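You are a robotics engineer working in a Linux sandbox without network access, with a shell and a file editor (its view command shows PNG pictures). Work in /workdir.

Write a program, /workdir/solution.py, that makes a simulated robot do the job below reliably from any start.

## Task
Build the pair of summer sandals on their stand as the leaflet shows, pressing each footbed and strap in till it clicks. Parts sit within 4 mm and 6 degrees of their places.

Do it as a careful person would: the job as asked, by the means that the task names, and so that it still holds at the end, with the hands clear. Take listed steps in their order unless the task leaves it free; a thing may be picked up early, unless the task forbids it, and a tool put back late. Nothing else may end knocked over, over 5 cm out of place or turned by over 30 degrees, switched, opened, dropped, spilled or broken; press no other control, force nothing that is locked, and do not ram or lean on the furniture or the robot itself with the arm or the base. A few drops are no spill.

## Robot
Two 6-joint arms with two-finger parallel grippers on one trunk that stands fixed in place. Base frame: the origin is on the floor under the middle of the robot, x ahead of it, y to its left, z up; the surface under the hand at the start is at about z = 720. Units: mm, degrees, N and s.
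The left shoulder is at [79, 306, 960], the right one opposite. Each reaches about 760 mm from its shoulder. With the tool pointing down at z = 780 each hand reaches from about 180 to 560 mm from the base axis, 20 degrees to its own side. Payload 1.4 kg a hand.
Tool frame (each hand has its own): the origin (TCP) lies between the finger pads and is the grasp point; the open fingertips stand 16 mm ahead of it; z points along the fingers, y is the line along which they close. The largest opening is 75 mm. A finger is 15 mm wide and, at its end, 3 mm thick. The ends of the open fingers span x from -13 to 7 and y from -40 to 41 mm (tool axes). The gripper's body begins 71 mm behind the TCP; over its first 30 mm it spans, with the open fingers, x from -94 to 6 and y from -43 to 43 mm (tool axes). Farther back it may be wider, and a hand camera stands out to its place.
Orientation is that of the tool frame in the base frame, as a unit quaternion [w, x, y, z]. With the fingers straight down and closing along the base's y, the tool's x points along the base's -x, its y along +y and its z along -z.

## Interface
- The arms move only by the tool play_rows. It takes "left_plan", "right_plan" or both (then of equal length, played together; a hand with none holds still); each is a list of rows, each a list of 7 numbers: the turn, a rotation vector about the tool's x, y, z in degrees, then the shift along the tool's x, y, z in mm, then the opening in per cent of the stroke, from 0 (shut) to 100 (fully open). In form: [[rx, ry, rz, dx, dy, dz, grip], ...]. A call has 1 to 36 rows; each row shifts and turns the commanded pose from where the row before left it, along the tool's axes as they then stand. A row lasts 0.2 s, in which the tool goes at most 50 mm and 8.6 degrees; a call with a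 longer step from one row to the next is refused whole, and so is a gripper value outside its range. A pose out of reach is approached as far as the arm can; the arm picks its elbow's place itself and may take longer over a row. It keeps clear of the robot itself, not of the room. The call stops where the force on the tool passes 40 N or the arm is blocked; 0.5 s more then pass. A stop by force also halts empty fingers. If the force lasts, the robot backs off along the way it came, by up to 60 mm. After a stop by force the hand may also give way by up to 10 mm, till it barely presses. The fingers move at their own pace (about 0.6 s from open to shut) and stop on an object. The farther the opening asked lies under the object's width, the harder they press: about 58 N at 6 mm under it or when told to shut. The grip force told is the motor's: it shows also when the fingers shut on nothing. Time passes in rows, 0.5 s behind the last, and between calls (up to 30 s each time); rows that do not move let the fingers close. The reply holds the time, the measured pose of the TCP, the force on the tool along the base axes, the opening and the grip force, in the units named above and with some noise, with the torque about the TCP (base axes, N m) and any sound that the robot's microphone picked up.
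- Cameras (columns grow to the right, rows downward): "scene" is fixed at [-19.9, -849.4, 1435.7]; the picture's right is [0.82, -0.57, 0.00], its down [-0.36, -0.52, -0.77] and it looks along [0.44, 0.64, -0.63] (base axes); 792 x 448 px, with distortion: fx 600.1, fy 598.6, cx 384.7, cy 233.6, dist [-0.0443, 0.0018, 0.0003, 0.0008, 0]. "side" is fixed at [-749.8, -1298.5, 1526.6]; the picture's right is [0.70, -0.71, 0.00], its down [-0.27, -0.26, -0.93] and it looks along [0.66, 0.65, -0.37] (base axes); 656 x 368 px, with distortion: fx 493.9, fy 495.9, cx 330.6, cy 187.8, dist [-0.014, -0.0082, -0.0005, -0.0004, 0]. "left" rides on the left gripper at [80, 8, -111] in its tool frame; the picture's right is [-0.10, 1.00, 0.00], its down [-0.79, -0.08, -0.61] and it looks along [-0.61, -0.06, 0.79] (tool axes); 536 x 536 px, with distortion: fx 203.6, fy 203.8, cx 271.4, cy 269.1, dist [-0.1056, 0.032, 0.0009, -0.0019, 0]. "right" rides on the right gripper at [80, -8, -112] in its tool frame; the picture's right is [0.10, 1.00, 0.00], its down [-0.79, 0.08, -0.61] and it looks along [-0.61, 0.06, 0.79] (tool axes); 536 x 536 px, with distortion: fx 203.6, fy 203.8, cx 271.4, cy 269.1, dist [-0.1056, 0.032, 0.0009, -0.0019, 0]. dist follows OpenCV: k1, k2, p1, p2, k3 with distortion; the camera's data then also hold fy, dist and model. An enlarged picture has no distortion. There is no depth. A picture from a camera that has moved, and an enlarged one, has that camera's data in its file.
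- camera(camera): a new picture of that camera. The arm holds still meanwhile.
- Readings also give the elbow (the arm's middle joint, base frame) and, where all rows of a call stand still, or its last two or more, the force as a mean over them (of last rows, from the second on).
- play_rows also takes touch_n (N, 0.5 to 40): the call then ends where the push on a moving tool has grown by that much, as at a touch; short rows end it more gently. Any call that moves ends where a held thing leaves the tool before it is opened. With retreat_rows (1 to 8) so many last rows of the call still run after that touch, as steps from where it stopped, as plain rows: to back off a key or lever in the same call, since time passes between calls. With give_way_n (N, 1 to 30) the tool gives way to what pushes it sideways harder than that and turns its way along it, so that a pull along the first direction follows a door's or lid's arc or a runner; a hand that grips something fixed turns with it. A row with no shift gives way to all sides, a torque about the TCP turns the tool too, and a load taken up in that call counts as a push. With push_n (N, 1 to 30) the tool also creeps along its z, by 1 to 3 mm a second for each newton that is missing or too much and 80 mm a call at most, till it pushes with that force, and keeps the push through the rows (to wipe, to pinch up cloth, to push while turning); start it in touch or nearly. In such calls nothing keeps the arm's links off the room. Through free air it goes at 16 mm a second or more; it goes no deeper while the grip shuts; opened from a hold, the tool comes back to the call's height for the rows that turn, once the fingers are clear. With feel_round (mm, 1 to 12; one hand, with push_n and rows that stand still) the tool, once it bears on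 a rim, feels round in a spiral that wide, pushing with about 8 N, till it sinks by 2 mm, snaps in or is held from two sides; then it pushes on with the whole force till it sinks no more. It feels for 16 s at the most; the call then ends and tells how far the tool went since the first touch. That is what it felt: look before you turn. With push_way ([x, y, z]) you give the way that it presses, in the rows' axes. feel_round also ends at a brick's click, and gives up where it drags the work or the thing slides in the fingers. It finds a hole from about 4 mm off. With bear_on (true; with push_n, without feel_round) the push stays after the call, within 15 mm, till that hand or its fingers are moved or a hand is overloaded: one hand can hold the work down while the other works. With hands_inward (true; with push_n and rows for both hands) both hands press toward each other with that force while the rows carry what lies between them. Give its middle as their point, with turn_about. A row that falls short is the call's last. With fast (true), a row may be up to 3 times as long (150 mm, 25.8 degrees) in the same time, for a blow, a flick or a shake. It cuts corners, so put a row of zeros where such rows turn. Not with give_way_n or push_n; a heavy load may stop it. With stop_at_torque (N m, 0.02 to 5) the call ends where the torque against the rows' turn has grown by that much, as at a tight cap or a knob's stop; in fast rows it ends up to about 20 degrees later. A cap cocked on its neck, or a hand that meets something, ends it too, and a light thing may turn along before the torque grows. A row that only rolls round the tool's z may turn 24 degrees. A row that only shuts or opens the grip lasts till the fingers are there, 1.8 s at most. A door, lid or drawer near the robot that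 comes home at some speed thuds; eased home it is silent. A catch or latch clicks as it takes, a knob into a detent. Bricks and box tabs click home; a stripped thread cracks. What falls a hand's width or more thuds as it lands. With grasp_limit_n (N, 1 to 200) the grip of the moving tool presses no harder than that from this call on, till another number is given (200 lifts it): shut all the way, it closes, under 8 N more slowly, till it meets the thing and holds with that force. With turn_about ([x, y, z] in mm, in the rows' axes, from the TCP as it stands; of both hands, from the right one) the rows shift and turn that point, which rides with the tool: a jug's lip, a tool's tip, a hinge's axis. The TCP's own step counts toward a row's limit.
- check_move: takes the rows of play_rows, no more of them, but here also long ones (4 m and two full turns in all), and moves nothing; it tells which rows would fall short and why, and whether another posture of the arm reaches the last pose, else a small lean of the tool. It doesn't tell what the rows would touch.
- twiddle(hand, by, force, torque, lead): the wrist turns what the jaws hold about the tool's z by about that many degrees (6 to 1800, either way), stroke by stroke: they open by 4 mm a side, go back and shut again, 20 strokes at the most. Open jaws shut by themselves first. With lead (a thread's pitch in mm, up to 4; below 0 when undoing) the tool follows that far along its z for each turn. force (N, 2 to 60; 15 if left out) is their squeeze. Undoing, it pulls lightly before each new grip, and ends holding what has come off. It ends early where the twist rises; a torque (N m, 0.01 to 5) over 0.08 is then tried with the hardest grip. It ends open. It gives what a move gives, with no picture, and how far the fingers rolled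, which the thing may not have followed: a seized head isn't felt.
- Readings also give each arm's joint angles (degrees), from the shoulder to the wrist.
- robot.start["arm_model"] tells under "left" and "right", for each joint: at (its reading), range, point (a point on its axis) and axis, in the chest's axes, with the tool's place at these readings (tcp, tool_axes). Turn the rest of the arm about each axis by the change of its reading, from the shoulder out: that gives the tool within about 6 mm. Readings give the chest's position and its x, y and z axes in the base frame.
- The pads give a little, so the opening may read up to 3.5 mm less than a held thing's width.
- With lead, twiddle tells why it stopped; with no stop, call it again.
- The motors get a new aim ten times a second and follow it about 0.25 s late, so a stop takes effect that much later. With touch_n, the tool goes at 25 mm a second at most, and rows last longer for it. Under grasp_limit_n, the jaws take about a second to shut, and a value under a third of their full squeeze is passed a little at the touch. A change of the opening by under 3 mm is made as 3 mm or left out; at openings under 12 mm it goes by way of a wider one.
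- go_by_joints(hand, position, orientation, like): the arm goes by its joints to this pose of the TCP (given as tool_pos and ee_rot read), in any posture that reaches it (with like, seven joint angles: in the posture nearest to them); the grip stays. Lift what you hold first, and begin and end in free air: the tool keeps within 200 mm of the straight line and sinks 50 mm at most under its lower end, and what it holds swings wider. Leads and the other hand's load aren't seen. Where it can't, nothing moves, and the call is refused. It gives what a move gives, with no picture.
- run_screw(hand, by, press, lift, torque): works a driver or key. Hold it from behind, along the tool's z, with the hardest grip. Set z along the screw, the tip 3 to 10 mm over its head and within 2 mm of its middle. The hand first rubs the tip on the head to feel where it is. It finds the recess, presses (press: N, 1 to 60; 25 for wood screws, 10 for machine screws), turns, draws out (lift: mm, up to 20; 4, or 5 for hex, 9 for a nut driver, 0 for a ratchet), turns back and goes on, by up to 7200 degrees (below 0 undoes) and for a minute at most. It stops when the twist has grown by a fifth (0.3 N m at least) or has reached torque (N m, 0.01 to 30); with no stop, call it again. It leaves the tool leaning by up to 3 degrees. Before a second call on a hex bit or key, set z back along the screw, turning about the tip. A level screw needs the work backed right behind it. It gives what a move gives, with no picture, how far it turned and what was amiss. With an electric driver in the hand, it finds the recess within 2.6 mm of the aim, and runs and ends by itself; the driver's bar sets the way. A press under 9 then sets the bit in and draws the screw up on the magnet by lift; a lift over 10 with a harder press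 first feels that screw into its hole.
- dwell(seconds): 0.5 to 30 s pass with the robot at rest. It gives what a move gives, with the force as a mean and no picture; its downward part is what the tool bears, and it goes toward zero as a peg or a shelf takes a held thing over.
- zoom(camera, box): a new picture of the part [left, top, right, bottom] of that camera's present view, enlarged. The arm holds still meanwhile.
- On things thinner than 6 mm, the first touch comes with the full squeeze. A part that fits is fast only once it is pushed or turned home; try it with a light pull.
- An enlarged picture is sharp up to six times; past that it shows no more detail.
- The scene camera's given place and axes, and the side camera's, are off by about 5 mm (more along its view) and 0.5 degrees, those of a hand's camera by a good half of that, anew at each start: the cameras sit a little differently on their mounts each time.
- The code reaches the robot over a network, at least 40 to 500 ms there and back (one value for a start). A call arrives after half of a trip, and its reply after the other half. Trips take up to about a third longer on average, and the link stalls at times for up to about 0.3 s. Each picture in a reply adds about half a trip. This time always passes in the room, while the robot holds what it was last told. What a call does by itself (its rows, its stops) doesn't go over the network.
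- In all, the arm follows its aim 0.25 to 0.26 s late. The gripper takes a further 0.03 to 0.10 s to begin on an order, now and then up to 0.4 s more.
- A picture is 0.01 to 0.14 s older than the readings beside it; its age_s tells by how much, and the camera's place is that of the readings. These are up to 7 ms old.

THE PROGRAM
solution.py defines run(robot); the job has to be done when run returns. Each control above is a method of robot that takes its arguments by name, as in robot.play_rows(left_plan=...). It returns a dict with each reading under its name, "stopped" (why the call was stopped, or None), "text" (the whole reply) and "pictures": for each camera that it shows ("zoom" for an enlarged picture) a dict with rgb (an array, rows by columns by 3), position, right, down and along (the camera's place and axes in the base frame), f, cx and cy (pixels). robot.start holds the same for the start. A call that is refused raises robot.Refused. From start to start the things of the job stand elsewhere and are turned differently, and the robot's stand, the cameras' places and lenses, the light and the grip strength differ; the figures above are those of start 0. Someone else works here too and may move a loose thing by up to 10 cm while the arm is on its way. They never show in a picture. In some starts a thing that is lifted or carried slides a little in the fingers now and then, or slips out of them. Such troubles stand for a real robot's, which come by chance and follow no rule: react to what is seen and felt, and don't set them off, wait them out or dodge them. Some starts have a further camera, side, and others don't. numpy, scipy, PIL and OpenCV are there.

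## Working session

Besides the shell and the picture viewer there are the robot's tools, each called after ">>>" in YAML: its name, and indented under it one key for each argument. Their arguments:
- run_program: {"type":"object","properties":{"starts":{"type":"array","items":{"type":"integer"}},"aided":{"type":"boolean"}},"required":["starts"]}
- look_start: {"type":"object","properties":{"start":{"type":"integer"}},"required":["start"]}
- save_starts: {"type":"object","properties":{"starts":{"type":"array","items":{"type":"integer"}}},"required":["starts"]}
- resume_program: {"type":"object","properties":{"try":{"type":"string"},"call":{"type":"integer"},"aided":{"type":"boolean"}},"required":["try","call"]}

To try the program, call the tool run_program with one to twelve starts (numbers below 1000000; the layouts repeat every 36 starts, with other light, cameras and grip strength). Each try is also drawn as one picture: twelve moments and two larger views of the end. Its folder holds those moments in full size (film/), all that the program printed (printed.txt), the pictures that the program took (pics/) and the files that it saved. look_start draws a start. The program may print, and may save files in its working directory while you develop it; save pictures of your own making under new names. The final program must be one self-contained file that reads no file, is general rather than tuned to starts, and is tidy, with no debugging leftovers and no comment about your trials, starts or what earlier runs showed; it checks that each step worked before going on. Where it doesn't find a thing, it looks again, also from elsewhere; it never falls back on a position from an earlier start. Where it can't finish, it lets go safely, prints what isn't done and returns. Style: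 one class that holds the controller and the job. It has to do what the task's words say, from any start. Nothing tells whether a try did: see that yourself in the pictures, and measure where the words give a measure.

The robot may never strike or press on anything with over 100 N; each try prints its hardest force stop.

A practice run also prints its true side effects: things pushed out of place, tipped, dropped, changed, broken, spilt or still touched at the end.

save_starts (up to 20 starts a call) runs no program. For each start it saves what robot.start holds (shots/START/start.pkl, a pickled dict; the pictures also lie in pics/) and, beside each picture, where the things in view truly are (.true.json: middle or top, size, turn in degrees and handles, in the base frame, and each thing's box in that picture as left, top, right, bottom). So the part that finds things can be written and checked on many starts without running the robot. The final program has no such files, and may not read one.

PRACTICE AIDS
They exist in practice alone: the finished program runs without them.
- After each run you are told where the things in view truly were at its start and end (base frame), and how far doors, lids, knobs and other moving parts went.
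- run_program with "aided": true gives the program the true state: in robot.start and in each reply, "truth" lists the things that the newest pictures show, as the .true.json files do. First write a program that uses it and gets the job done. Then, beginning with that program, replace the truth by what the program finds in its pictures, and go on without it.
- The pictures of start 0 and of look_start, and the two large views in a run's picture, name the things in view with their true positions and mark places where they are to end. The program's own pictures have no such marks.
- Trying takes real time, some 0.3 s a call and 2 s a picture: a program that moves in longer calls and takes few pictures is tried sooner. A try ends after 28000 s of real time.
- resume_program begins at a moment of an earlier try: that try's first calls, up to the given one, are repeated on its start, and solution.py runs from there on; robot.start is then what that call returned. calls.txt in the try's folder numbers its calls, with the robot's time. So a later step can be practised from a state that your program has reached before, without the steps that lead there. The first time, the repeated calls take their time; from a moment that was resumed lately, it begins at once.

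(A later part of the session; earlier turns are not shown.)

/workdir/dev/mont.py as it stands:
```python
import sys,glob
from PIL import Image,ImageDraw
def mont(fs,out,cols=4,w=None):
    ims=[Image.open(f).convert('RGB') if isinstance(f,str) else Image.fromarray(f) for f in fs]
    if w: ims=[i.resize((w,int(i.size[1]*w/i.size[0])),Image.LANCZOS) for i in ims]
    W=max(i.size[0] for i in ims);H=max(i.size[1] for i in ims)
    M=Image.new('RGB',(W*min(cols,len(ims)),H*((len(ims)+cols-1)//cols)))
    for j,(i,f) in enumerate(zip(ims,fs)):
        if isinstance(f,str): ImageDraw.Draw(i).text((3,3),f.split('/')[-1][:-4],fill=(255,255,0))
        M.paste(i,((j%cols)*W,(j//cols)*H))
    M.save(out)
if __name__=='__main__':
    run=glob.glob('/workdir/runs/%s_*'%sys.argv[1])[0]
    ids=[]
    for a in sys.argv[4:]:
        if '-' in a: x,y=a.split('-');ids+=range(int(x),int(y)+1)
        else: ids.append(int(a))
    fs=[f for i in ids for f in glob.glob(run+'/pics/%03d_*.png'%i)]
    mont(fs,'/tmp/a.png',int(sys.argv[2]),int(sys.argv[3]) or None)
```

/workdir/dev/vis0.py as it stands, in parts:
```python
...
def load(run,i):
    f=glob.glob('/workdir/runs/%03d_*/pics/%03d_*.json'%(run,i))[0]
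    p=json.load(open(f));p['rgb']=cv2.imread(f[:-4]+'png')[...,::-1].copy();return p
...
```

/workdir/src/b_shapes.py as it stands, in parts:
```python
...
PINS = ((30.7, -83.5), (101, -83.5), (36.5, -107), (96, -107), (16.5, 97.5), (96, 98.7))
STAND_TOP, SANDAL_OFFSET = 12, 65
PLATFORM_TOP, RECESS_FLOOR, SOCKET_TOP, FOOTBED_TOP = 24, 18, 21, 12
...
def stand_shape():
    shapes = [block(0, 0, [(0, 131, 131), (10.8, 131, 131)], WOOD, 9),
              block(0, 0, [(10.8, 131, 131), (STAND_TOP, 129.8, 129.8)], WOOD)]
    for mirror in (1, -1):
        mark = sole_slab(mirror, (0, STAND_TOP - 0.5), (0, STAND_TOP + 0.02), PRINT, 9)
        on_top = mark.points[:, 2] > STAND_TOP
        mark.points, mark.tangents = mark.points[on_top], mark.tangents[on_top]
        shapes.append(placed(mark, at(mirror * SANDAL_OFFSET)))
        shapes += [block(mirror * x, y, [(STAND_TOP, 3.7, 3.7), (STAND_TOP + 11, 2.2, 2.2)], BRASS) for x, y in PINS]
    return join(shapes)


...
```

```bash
    s=STRAPS[n.split()[0]];mid=(s.rise+1.5-TANG)/2
    return [pose((0,0,t['yaw']),c)@turned(x=k*t['tilt'])@at(z=-mid) for k in((1,-1) if t['tilt'] else (1,))]
def truth_name(t):
    w=t['name'].split();return w[-1] if w[-1] in('stand','board') else w[0]+' '+w[-1]
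def from_truth(s,TR):
    for t in TR:
        for th in s.things:
            if th.name==truth_name(t) and th.origin is None:
                th.alts=truth_poses(t);s.assume(th,th.alts[0],(.1,.1,2,3,3,.2) if th.kind!='strap' else (4,4,4,3,3,2));break
    if s.board.origin is None: s.assume(s.board,s.stand.origin@at(0,-5),(.1,.1,2,3,3,.2))
def run(robot):
    import traceback
    s=SandalBuilder(Spy(robot));t0=time.process_time()
    try: experiment(s,robot)
    except Exception: traceback.print_exc(file=sys.stdout)
    print('calls',CALLS[0],'cpu',round(time.process_time()-t0))
    for a in s.arms: print(a.hand,s.state[a.slot])
    pickle.dump(LOG,open('fits.pkl','wb'))
E
cat > dev/exp.py <<'E'
def experiment(s,robot):
    from_truth(s,robot.start['truth'])
    for arm in s.arms:
        s.look_at_fingers(arm)
    for arm in s.arms:
        s.park(s.other(arm))
        for i in range(5): s.inspect(arm,s.stand,(280,400))
    for tasks in s.steps:
        for seat in tasks:
            parts=[p for p in s.things if p.name==seat.name and p.seat is None and p.origin is not None]
            for p in parts:
                if len(getattr(p,'alts',[]))>1:
                    arm=s.arms[int(p.origin[1,3]<0)];s.park(s.other(arm))
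                    for T in p.alts:
                        s.assume(p,T,(5,5,5,3,3,2))
                        if s.inspect(arm,p): break
                    p.alts=[]
            plans=[(s.plan(p,[g for o in tasks if not o.done and o.name==p.name for g in s.ways_in(p,o)]),p) for p in s.things if p.name in [o.name for o in tasks] and p.seat is None and p.origin is not None]
            plans=[x for x in plans if x[0]]
            if not plans: print('NO PLAN',seat.name);continue
            pl,p=min(plans,key=lambda x:x[0].cost)
            s.take(pl.arm,p,pl.held)
            s.put(pl.arm,pl.held,pl.goal);pl.goal.seat.done=True
            if p.kind!='platform':
                arm=s.press(p,(0,0,12) if p.kind=='footbed' else (0,0,p.strap.rise+1.5),30)
                s.set_opening(arm,75);s.doubt(p,(1,1,1,1,1,3));s.look(arm,p)
                print("seat", numbers(inv(s.where(p.seat.parent) @ p.seat.T) @ s.where(p)))
            print([(t['name'],t['centre'],t['foot_top_z'],t['tilt']) for t in TRUTH[0] if truth_name(t)==p.name])
E
cat > dev/build.sh <<'E'
cd /workdir; cat src/[a-z]_*.py > dev/sol.py; cat dev/sol.py dev/hooks.py dev/exp.py > solution.py
E
sh dev/build.sh; python3 - <<'E'
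import sys,pickle,time;sys.path.insert(0,'/workdir')
from solution import *
R=Record(start=pickle.load(open('/workdir/shots/2/start.pkl','rb')))
sys.path.insert(0,'/workdir')
import tab,os
os.chdir('/workdir')
s=SandalBuilder(R);from_truth(s,tab.things(2))
for tasks in s.steps:
    for seat in tasks:
      for p in s.things:
        if p.name==seat.name and p.seat is None:
            t0=time.time();pl=s.plan(p,s.ways_in(p,seat))
            print(p.name,seat.side,pl and (pl.arm.hand,round(pl.cost,1),pl.held.width,pl.goal.cost,(pl.goal.T@pl.held.T)[:3,2]),round(time.time()-t0,1))
            if pl: p.seat=seat;s.assume(p,s.where(seat.parent)@seat.T,np.ones(6));break
E
```

```text
left platform left ('left', np.float64(1.2), np.float64(53.425), 0, array([ 0.12,  0.01, -0.99])) 0.0
right platform right ('right', np.float64(1.0), np.float64(53.425), 0, array([ 0.12, -0.01, -0.99])) 0.0
left footbed left ('right', np.float64(1.2), np.float64(44.083333333333336), 0, array([ 0.12,  0.  , -0.99])) 0.0
right footbed right ('left', np.float64(5.1), np.float64(45.025), 0, array([ 0.36, -0.02, -0.93])) 0.0
red strap left ('right', np.float64(7.8), 3.0, 4.666666666666666, array([ 0.96, -0.26, -0.13])) 0.1
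red strap right ('left', np.float64(5.8), 20, 1.0, array([ 0.  , -0.71, -0.71])) 0.1
white strap left ('left', np.float64(2.2), 20, 0.0, array([ 0.  , -0.26, -0.97])) 0.1
white strap right None 0.1
blue strap left ('left', np.float64(1.8), 20, 0.0, array([ 0.  , -0.26, -0.97])) 0.1
blue strap right ('right', np.float64(1.6), 20, 0.0, array([-0.,  0., -1.])) 0.1
```

>>> run_program:
  starts: [2]
  aided: true

```text
start 2: the program ran to its end; ended at 290 s after 148 calls; force stops 0; side effects: none; picture: runs/011_start2/film.png
truly, at the start (base frame, mm): sandal stand middle [400.0, -84.0, 740.0], turned -90.0 degrees; left cork platform middle [429.0, 127.0, 741.0], turned -90.0 degrees; right cork platform middle [430.0, -294.0, 741.0], turned -90.0 degrees; left footbed middle [431.0, -421.0, 735.0], turned -90.0 degrees; red toe strap middle [366.0, -504.0, 739.0], turned -155.0 degrees; white middle strap middle [258.0, 298.0, 763.0], turned -90.0 degrees; blue instep strap middle [261.0, -339.0, 773.0], turned -90.0 degrees; right footbed middle [428.0, 253.0, 735.0], turned -90.0 degrees; red toe strap middle [438.0, 334.0, 755.0], turned 0.0 degrees; white middle strap middle [513.0, -606.0, 730.0], turned 23.0 degrees; blue instep strap middle [259.0, 171.0, 773.0], turned -90.0 degrees; floral shorts middle [359.0, 469.0, 754.0], its own corners (two of the hem, then the upper outer ends) [[349.0, 423.0, 721.0], [478.0, 432.0, 721.0], [477.0, 536.0, 725.0], [329.0, 562.0, 722.0]], the middle of its top edge [435.0, 489.0, 721.0], 18% lying open; teal felt board middle [395.0, -84.0, 728.0], turned -90.0 degrees
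truly, at the end (base frame, mm): sandal stand middle [400.0, -84.0, 740.0], turned -90.0 degrees; left cork platform middle [400.0, -22.0, 755.0], turned -90.0 degrees; right cork platform middle [400.0, -147.0, 755.0], turned -90.0 degrees; left footbed middle [400.0, -22.0, 769.0], turned -90.0 degrees; red toe strap middle [366.0, -504.0, 739.0], turned -155.0 degrees; white middle strap middle [258.0, 298.0, 763.0], turned -90.0 degrees; blue instep strap middle [261.0, -339.0, 773.0], turned -90.0 degrees; right footbed middle [400.0, -146.0, 770.0], turned -89.0 degrees; red toe strap middle [438.0, 334.0, 755.0], turned 0.0 degrees; white middle strap middle [513.0, -606.0, 730.0], turned 23.0 degrees; blue instep strap middle [259.0, 171.0, 773.0], turned -90.0 degrees; teal felt board middle [395.0, -84.0, 728.0], turned -90.0 degrees; leaflet middle [694.0, -150.0, 853.0], turned -92.0 degrees
left footbed q=0.93 n=28 d= [ 0.06  0.41 -0.34 -0.25 -0.91  7.26]
seat [ 0.09  0.37 -0.35 -0.11 -0.73  7.92]
[106] PRESS left footbed ((0, 0, 12), 30)
   settle 1.1 after 1
   [114] fit r:left footbed q=0.76 n=30 d= [ 0.27  0.72 -0.16  0.05  1.84 -2.8 ]
seat [ 0.32  0.87 -0.49 -0.05  0.41  5.12]
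[('left footbed', [400.0, -22.0, 769.0], [763.0, 775.0], 0)]
[114] TAKE left right footbed w 45.0 toolz [ 0.36 -0.02 -0.93] cost 1.7
   [118] fit l:right footbed q=0.89 n=61 d= [ 0.24 -0.15  0.6  -2.06 -2.84  3.25]
   settle 0.5 after 1
   settle 1.0 after 1
   [125] fit l:right footbed q=0.92 n=36 d= [ 0.13  0.69  0.35 -0.57  0.84  0.66]
[125] PUT left right footbed opening 45.2 toolz [ 0.33  0.   -0.94] cost 0 q [ 58.72  67.7   41.55  59.2  106.16  60.73]
   [128] fit l:right footbed q=0.61 n=23 d= [ 2.84 -0.3  -0.11  0.01  1.81  1.71]
   [129] fit l:stand q=0.86 n=66 d= [ 0.05 -0.21  0.05  1.52  0.37 -0.16]
   [130] fit l:right platform q=0.67 n=63 d= [-0.07  0.17 -0.02  0.55  0.37 -0.68]
   settle 2.7 after 6
   [138] fit l:right footbed q=0.86 n=19 d= [ 0.58 -0.05  0.06  0.05 -0.73  0.98]
   settle 1.2 after 6
short by [-0.15  0.05 -0.2  -1.79 -0.68 -2.57] 2.9564966776955544
   [146] fit l:right footbed q=0.82 n=18 d= [ 0.68 -0.04 -0.06  0.1  -0.33  0.92]
Traceback (most recent call last):
  File "solution.py", line 1058, in run
    try: experiment(s,robot)
         ~~~~~~~~~~^^^^^^^^^
  File "solution.py", line 1085, in experiment
    s.put(pl.arm,pl.held,pl.goal);pl.goal.seat.done=True
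    ~~~~~^^^^^^^^^^^^^^^^^^^^^^^^
  File "solution.py", line 1028, in g
    show(s,*a);return f(s,*a,**k)
                      ~^^^^^^^^^^
  File "solution.py", line 965, in put
    self.slide(arm, at(*(30 * away)) @ self.tool(arm), 6)
    ~~~~~~~~~~^^^^^^^^^^^^^^^^^^^^^^^^^^^^^^^^^^^^^^^^^^^
  File "solution.py", line 693, in slide
    start, end = arm.command @ inv(arm.lead), self.aim(arm, T)
                                              ~~~~~~~~^^^^^^^^
  File "solution.py", line 688, in aim
    raise RuntimeError(f"a pose is out of the {arm.hand} arm's reach")
RuntimeError: a pose is out of the left arm's reach
calls 148 cpu 9
left [-0.32  0.15  0.07  0.47 -0.32 -5.65  0.35 -0.65 -0.08  4.3  -2.73 -1.53  0.15  0.06  0.06  1.94  1.79 -0.97 -0.    0.16 -0.07 -0.03 -0.01 -0.01  0.02  0.07  0.02 -0.03]
right [ 1.36 -0.15 -0.14 -1.12  2.87 -1.22  0.09 -0.87 -0.23 -0.33  1.46 -0.3   0.46 -0.11 -0.03 -0.23  2.48  1.33  0.04  0.1   0.2   0.13  0.    0.    0.    0.   -0.    0.  ]
```

```bash
cd /workdir; head -88 runs/011_start2/printed.txt | cut -c1-200; cat > dev/ov.py <<'E'
import sys,glob,pickle,cv2,numpy as np
from mont import mont
def rundir(r): return sorted(glob.glob('/workdir/runs/%s*'%r))[0]
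def picfile(d,call):
    import os
    if not hasattr(picfile,d):
        L=pickle.load(open(d+'/fits.pkl','rb'))
        setattr(picfile,d,L)
    import json
    e=[e for e in getattr(picfile,d) if e['call']==call][0]
    for f in sorted(glob.glob(d+'/pics/*_zoom.json')):
        j=json.load(open(f))
        if all(abs(j[k]-e['cam'][k])<.06 for k in('f','cx','cy')) and np.abs(np.array(j['position'])-e['C'][:3,3]).max()<40 and abs(int(f.split('/')[-1][:-10])-call)<max(60,call): yield f[:-4]+'png'
def image(d,e):
    c=list(picfile(d,e['call']));return cv2.imread(min(c,key=lambda f:abs(int(f.split('/')[-1][:-9])-e['call'])))[...,::-1].copy()
if __name__=='__main__':
    d=rundir(sys.argv[1]);L=pickle.load(open(d+'/fits.pkl','rb'));ims=[]
    for c in sys.argv[4:]:
        raw=c.endswith('r');c=int(c.rstrip('r'))
        e=[e for e in L if e['call']==c][-1];im=((image(d,e)/255.)**.75*255).astype(np.uint8)
        if not raw:
            for u,s in zip(e['uv'],e['signed']): cv2.circle(im,tuple(np.round(u).astype(int).tolist()),1,(0,255,0) if s else (255,0,255),-1)
        cv2.putText(im,'%d %s %.2f'%(c,e['name'],e['q']),(4,16),0,.6,(255,255,0),2);ims.append(im)
    mont(ims,'/tmp/a.png',int(sys.argv[2]),int(sys.argv[3]))
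E
ls runs/011_start2/pics | grep png | tr '\n' ' '
```

```text
   [1] fit l:fingers q=0.67 n=72 d= [ 0.09 -0.03  0.07  0.95 -1.94  1.94]
   [2] fit r:fingers q=0.68 n=72 d= [-0.06 -0.06  0.02  2.25  0.26 -0.13]
   [5] fit l:stand q=0.94 n=185 d= [-2.42 -0.34  4.74  6.18 -0.16 10.67]
   [7] fit l:stand q=0.98 n=194 d= [ 0.82 -1.16  0.53  0.13 -3.32  4.19]
   [9] fit l:stand q=0.98 n=228 d= [ 0.26 -0.03  0.37 -0.84  3.64  0.62]
   [11] fit l:stand q=0.97 n=198 d= [ 0.01 -0.06 -0.08  0.76 -1.91 -1.02]
   [13] fit l:stand q=0.94 n=221 d= [ 0.16 -0.02  0.13  0.13  1.22  0.61]
   [17] fit r:stand q=0.96 n=218 d= [-1.58  2.75 -2.88 -6.03  6.12 16.43]
   [19] fit r:stand q=0.92 n=177 d= [-0.05  0.5   0.06 -1.44 -0.3   0.81]
   [21] fit r:stand q=0.93 n=178 d= [-0.2   0.11 -0.3   0.57 -1.13  0.78]
   [23] fit r:stand q=0.90 n=222 d= [ 0.04  0.    0.16 -0.98 -0.37 -0.22]
   [25] fit r:stand q=0.95 n=224 d= [-0.03  0.1   0.09  0.85  0.51  0.29]
[25] TAKE right right platform w 53.4 toolz [ 0.12 -0.01 -0.99] cost 0.1
   [27] fit r:right platform q=0.58 n=178 d= [-0.25 -0.04  0.55  0.83  0.89 -0.58]
   settle 1.1 after 2
   settle 0.4 after 2
   [36] fit r:right platform q=0.58 n=80 d= [ 0.32  1.47  0.62 -0.81  1.56 -0.44]
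[36] PUT right right platform opening 53.7 toolz [ 0.12 -0.   -0.99] cost 0 q [ 22.99  32.45 113.92  28.85  89.75  27.54]
   [38] fit r:right platform q=0.50 n=63 d= [ 1.48  0.89 -0.12 -0.49  0.57 -0.9 ]
   [39] fit r:stand q=0.95 n=99 d= [ 0.56 -0.2  -0.07  0.75  1.9   0.38]
   settle 0.3 after 3
   [44] fit r:right platform q=0.54 n=66 d= [-0.35  0.1   0.06 -0.04 -0.    0.18]
   settle 0.6 after 0
short by [-0.04 -0.   -0.02 -1.37 -0.27 -0.11] 0.26698020789262955
   [46] fit r:right platform q=0.54 n=65 d= [-0.21  0.16  0.06 -0.14 -0.   -0.24]
   [52] fit r:right platform q=0.47 n=155 d= [-1.69  1.08  0.5  -0.93 -0.16 -3.47]
seat [-1.64  1.02  0.48 -0.85 -0.03 -2.29]
[('right cork platform', [400.0, -146.0, 755.0], [743.0, 767.0], 0)]
[52] TAKE left left platform w 53.4 toolz [ 0.12  0.01 -0.99] cost 0.1
   [55] fit l:left platform q=0.62 n=155 d= [-0.59  0.16  0.89 -3.37 -5.75 -3.16]
   settle 1.1 after 2
   settle 0.6 after 1
   [63] fit l:left platform q=0.58 n=72 d= [ 0.18 -0.22 -0.15  0.2   0.62  0.42]
[63] PUT left left platform opening 53.4 toolz [ 0.12  0.01 -0.99] cost 0 q [44.94 48.22 84.44 41.59 94.83 53.76]
   [65] fit l:left platform q=0.58 n=61 d= [ 0.23 -0.22 -0.11  0.21  0.14 -0.41]
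   [66] fit l:stand q=0.91 n=43 d= [ 0.05  0.26  0.1  -1.11  0.35 -0.05]
   settle 0.4 after 1
   [69] fit l:left platform q=0.54 n=59 d= [ 0.12  0.11  0.07 -0.14  0.03  0.24]
   settle 0.4 after 0
short by [ 0.07 -0.3   0.01 -0.77 -1.47  0.81] -0.7248048087558345
   [71] fit l:left platform q=0.55 n=60 d= [ 0.06  0.04  0.04 -0.08  0.07  0.04]
   [77] fit l:left platform q=0.55 n=162 d= [-0.39 -0.2   0.26  0.88  1.78 -3.  ]
seat [-0.48 -0.15  0.24  0.7   1.39 -1.93]
[('left cork platform', [399.0, -22.0, 755.0], [743.0, 767.0], 0)]
[77] TAKE right left footbed w 44.1 toolz [ 0.12  0.   -0.99] cost 0.1
   [81] fit r:left footbed q=0.75 n=62 d= [-0.04  0.05  0.56 -2.38 -1.14  0.92]
   settle 0.8 after 1
   settle 0.5 after 0
   [87] fit r:left footbed q=0.88 n=38 d= [ 0.22 -1.4  -0.1   0.22  1.85  1.3 ]
[87] PUT right left footbed opening 43.5 toolz [ 0.11  0.   -0.99] cost 0 q [38.81 45.95 84.3  45.69 90.74 39.16]
   [89] fit r:left footbed q=0.68 n=21 d= [ 0.31  0.13 -0.15  0.11  0.19 -0.27]
   [90] fit r:stand q=0.91 n=48 d= [ 0.2  -0.03  0.01 -0.04  0.92 -0.6 ]
   [91] fit r:left platform q=0.61 n=43 d= [ 0.12  0.34  0.08  0.12 -0.91 -1.69]
   settle 0.6 after 1
   [94] fit r:left footbed q=0.80 n=19 d= [-0.12 -0.62  0.13 -0.02 -0.01 -0.02]
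   settle 0.8 after 4
short by [-0.12 -0.25  0.08  0.26  0.45 -4.05] 4.009674445326937
   [100] fit r:left footbed q=0.78 n=21 d= [ 0.29  0.45  0.09 -0.21  0.05 -0.05]
   [106] fit r:left footbed q=0.93 n=28 d= [ 0.06  0.41 -0.34 -0.25 -0.91  7.26]
seat [ 0.09  0.37 -0.35 -0.11 -0.73  7.92]
[106] PRESS left footbed ((0, 0, 12), 30)
   settle 1.1 after 1
   [114] fit r:left footbed q=0.76 n=30 d= [ 0.27  0.72 -0.16  0.05  1.84 -2.8 ]
seat [ 0.32  0.87 -0.49 -0.05  0.41  5.12]
[('left footbed', [400.0, -22.0, 769.0], [763.0, 775.0], 0)]
[114] TAKE left right footbed w 45.0 toolz [ 0.36 -0.02 -0.93] cost 1.7
   [118] fit l:right footbed q=0.89 n=61 d= [ 0.24 -0.15  0.6  -2.06 -2.84  3.25]
   settle 0.5 after 1
   settle 1.0 after 1
   [125] fit l:right footbed q=0.92 n=36 d= [ 0.13  0.69  0.35 -0.57  0.84  0.66]
[125] PUT left right footbed opening 45.2 toolz [ 0.33  0.   -0.94] cost 0 q [ 58.72  67.7   41.55  59.2  106.16  60.73]
   [128] fit l:right footbed q=0.61 n=23 d= [ 2.84 -0.3  -0.11  0.01  1.81  1.71]
   [129] fit l:stand q=0.86 n=66 d= [ 0.05 -0.21  0.05  1.52  0.37 -0.16]
   [130] fit l:right platform q=0.67 n=63 d= [-0.07  0.17 -0.02  0.55  0.37 -0.68]
   settle 2.7 after 6
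   [138] fit l:right footbed q=0.86 n=19 d= [ 0.58 -0.05  0.06  0.05 -0.73  0.98]
   settle 1.2 after 6
short by [-0.15  0.05 -0.2  -1.79 -0.68 -2.57] 2.9564966776955544
   [146] fit l:right footbed q=0.82 n=18 d= [ 0.68 -0.04 -0.06  0.1  -0.33  0.92]
Traceback (most recent call last):
  File "solution.py", line 1058, in run
    try: experiment(s,robot)
         ~~~~~~~~~~^^^^^^^^^
  File "solution.py", line 1085, in experiment
    s.put(pl.arm,pl.held,pl.goal);pl.goal.seat.done=True
    ~~~~~^^^^^^^^^^^^^^^^^^^^^^^^
  File "solution.py", line 1028, in g
    show(s,*a);return f(s,*a,**k)
000_left.png 000_right.png 000_scene.png 000_side.png 001_zoom.png 002_zoom.png 007_zoom.png 010_zoom.png 013_zoom.png 015_zoom.png 018_zoom.png 025_zoom.png 027_zoom.png 030_zoom.png 032_zoom.png 035_zoom.png 038_zoom.png 049_zoom.png 052_zoom.png 053_zoom.png 059_zoom.png 061_zoom.png 068_zoom.png 073_zoom.png 082_zoom.png 085_zoom.png 086_zoom.png 089_zoom.png 091_zoom.png 098_zoom.png 103_zoom.png 110_zoom.png 113_zoom.png 114_zoom.png 115_zoom.png 118_zoom.png 125_zoom.png 131_zoom.png 140_zoom.png 145_zoom.png 153_zoom.png 157_zoom.png 158_zoom.png 159_zoom.png 168_zoom.png 176_zoom.png 
```

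```bash
cd /workdir; sed -i 's/^STAND_TOP, SANDAL_OFFSET = 12, 65/STAND_TOP, SANDAL_OFFSET = 14, 65/; s/(10.8, 131, 131)/(STAND_TOP - 1.2, 131, 131)/g; s/STAND_TOP + 11, 2.2/STAND_TOP + 9, 2.2/' src/b_shapes.py; sh dev/build.sh; cd dev; python3 ov.py 011 4 380 1 27 36 87 91 106 114 128; sed -n 105,116p ../runs/011_start2/calls.txt
```

```text
105 211.9 s play_rows
106 212.3 s zoom
107 215.6 s play_rows
108 216.8 s play_rows
109 217.9 s play_rows
110 221.4 s play_rows
111 222.7 s play_rows
112 224.5 s play_rows
113 225.9 s play_rows
114 226.3 s zoom
115 234.7 s play_rows
116 236.9 s play_rows
```

View /tmp/a.png

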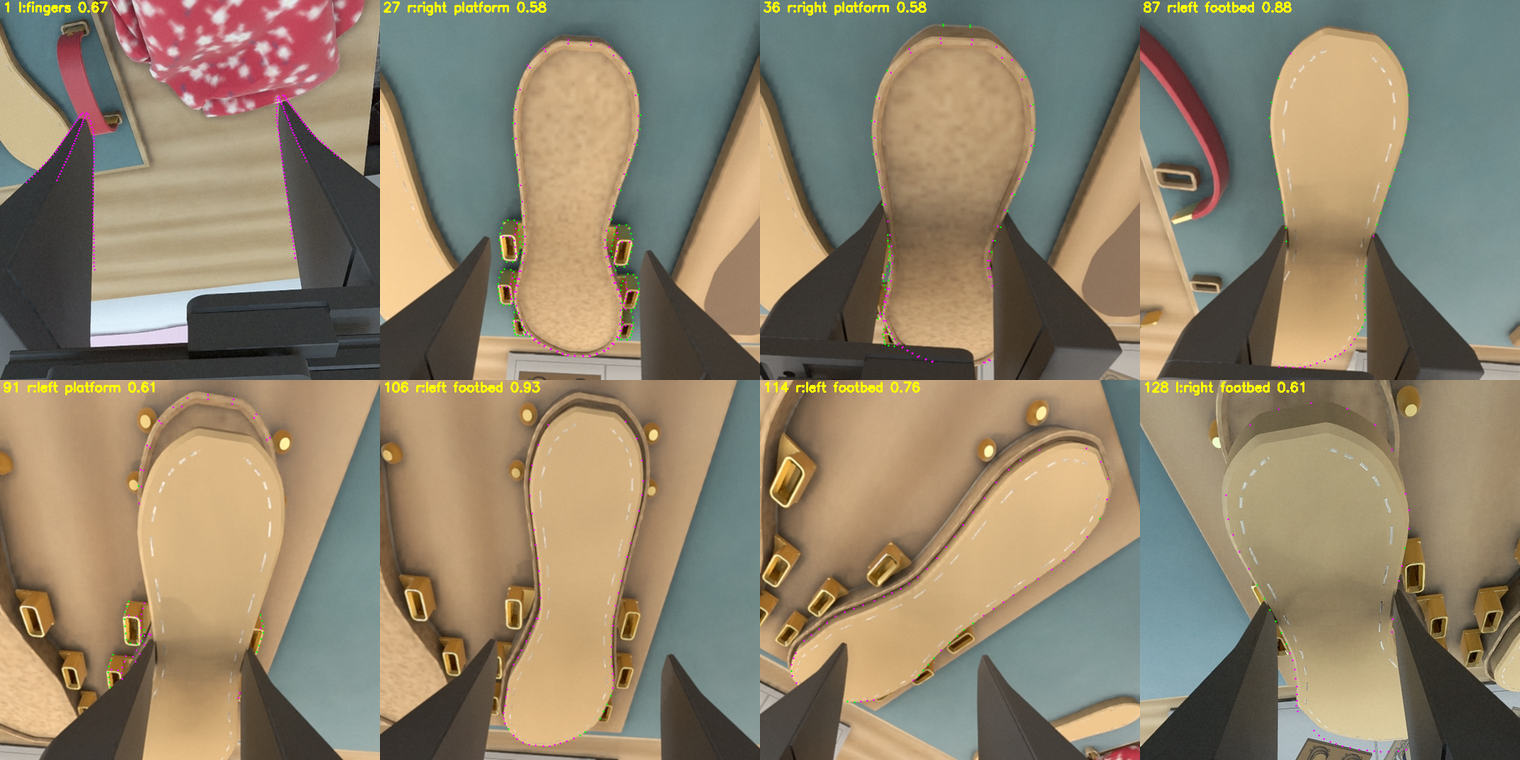

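```bash
cd /workdir; wc -l src/*.py dev/*.py
```

```text
   184 src/a_geometry.py
   184 src/b_shapes.py
   139 src/c_vision.py
   258 src/d_control.py
    93 src/e_seeing.py
   138 src/g_job.py
    60 dev/bund.py
    63 dev/cap.py
    28 dev/exp.py
    28 dev/fit0.py
    66 dev/hooks.py
    62 dev/kin.py
    26 dev/m1.py
    33 dev/m2.py
    39 dev/m3.py
    24 dev/m4.py
    34 dev/m5.py
    66 dev/m6.py
    31 dev/m7.py
    19 dev/mont.py
    24 dev/ov.py
    29 dev/r1.py
   996 dev/sol.py
    46 dev/t1.py
    59 dev/vis0.py
  2729 total
```

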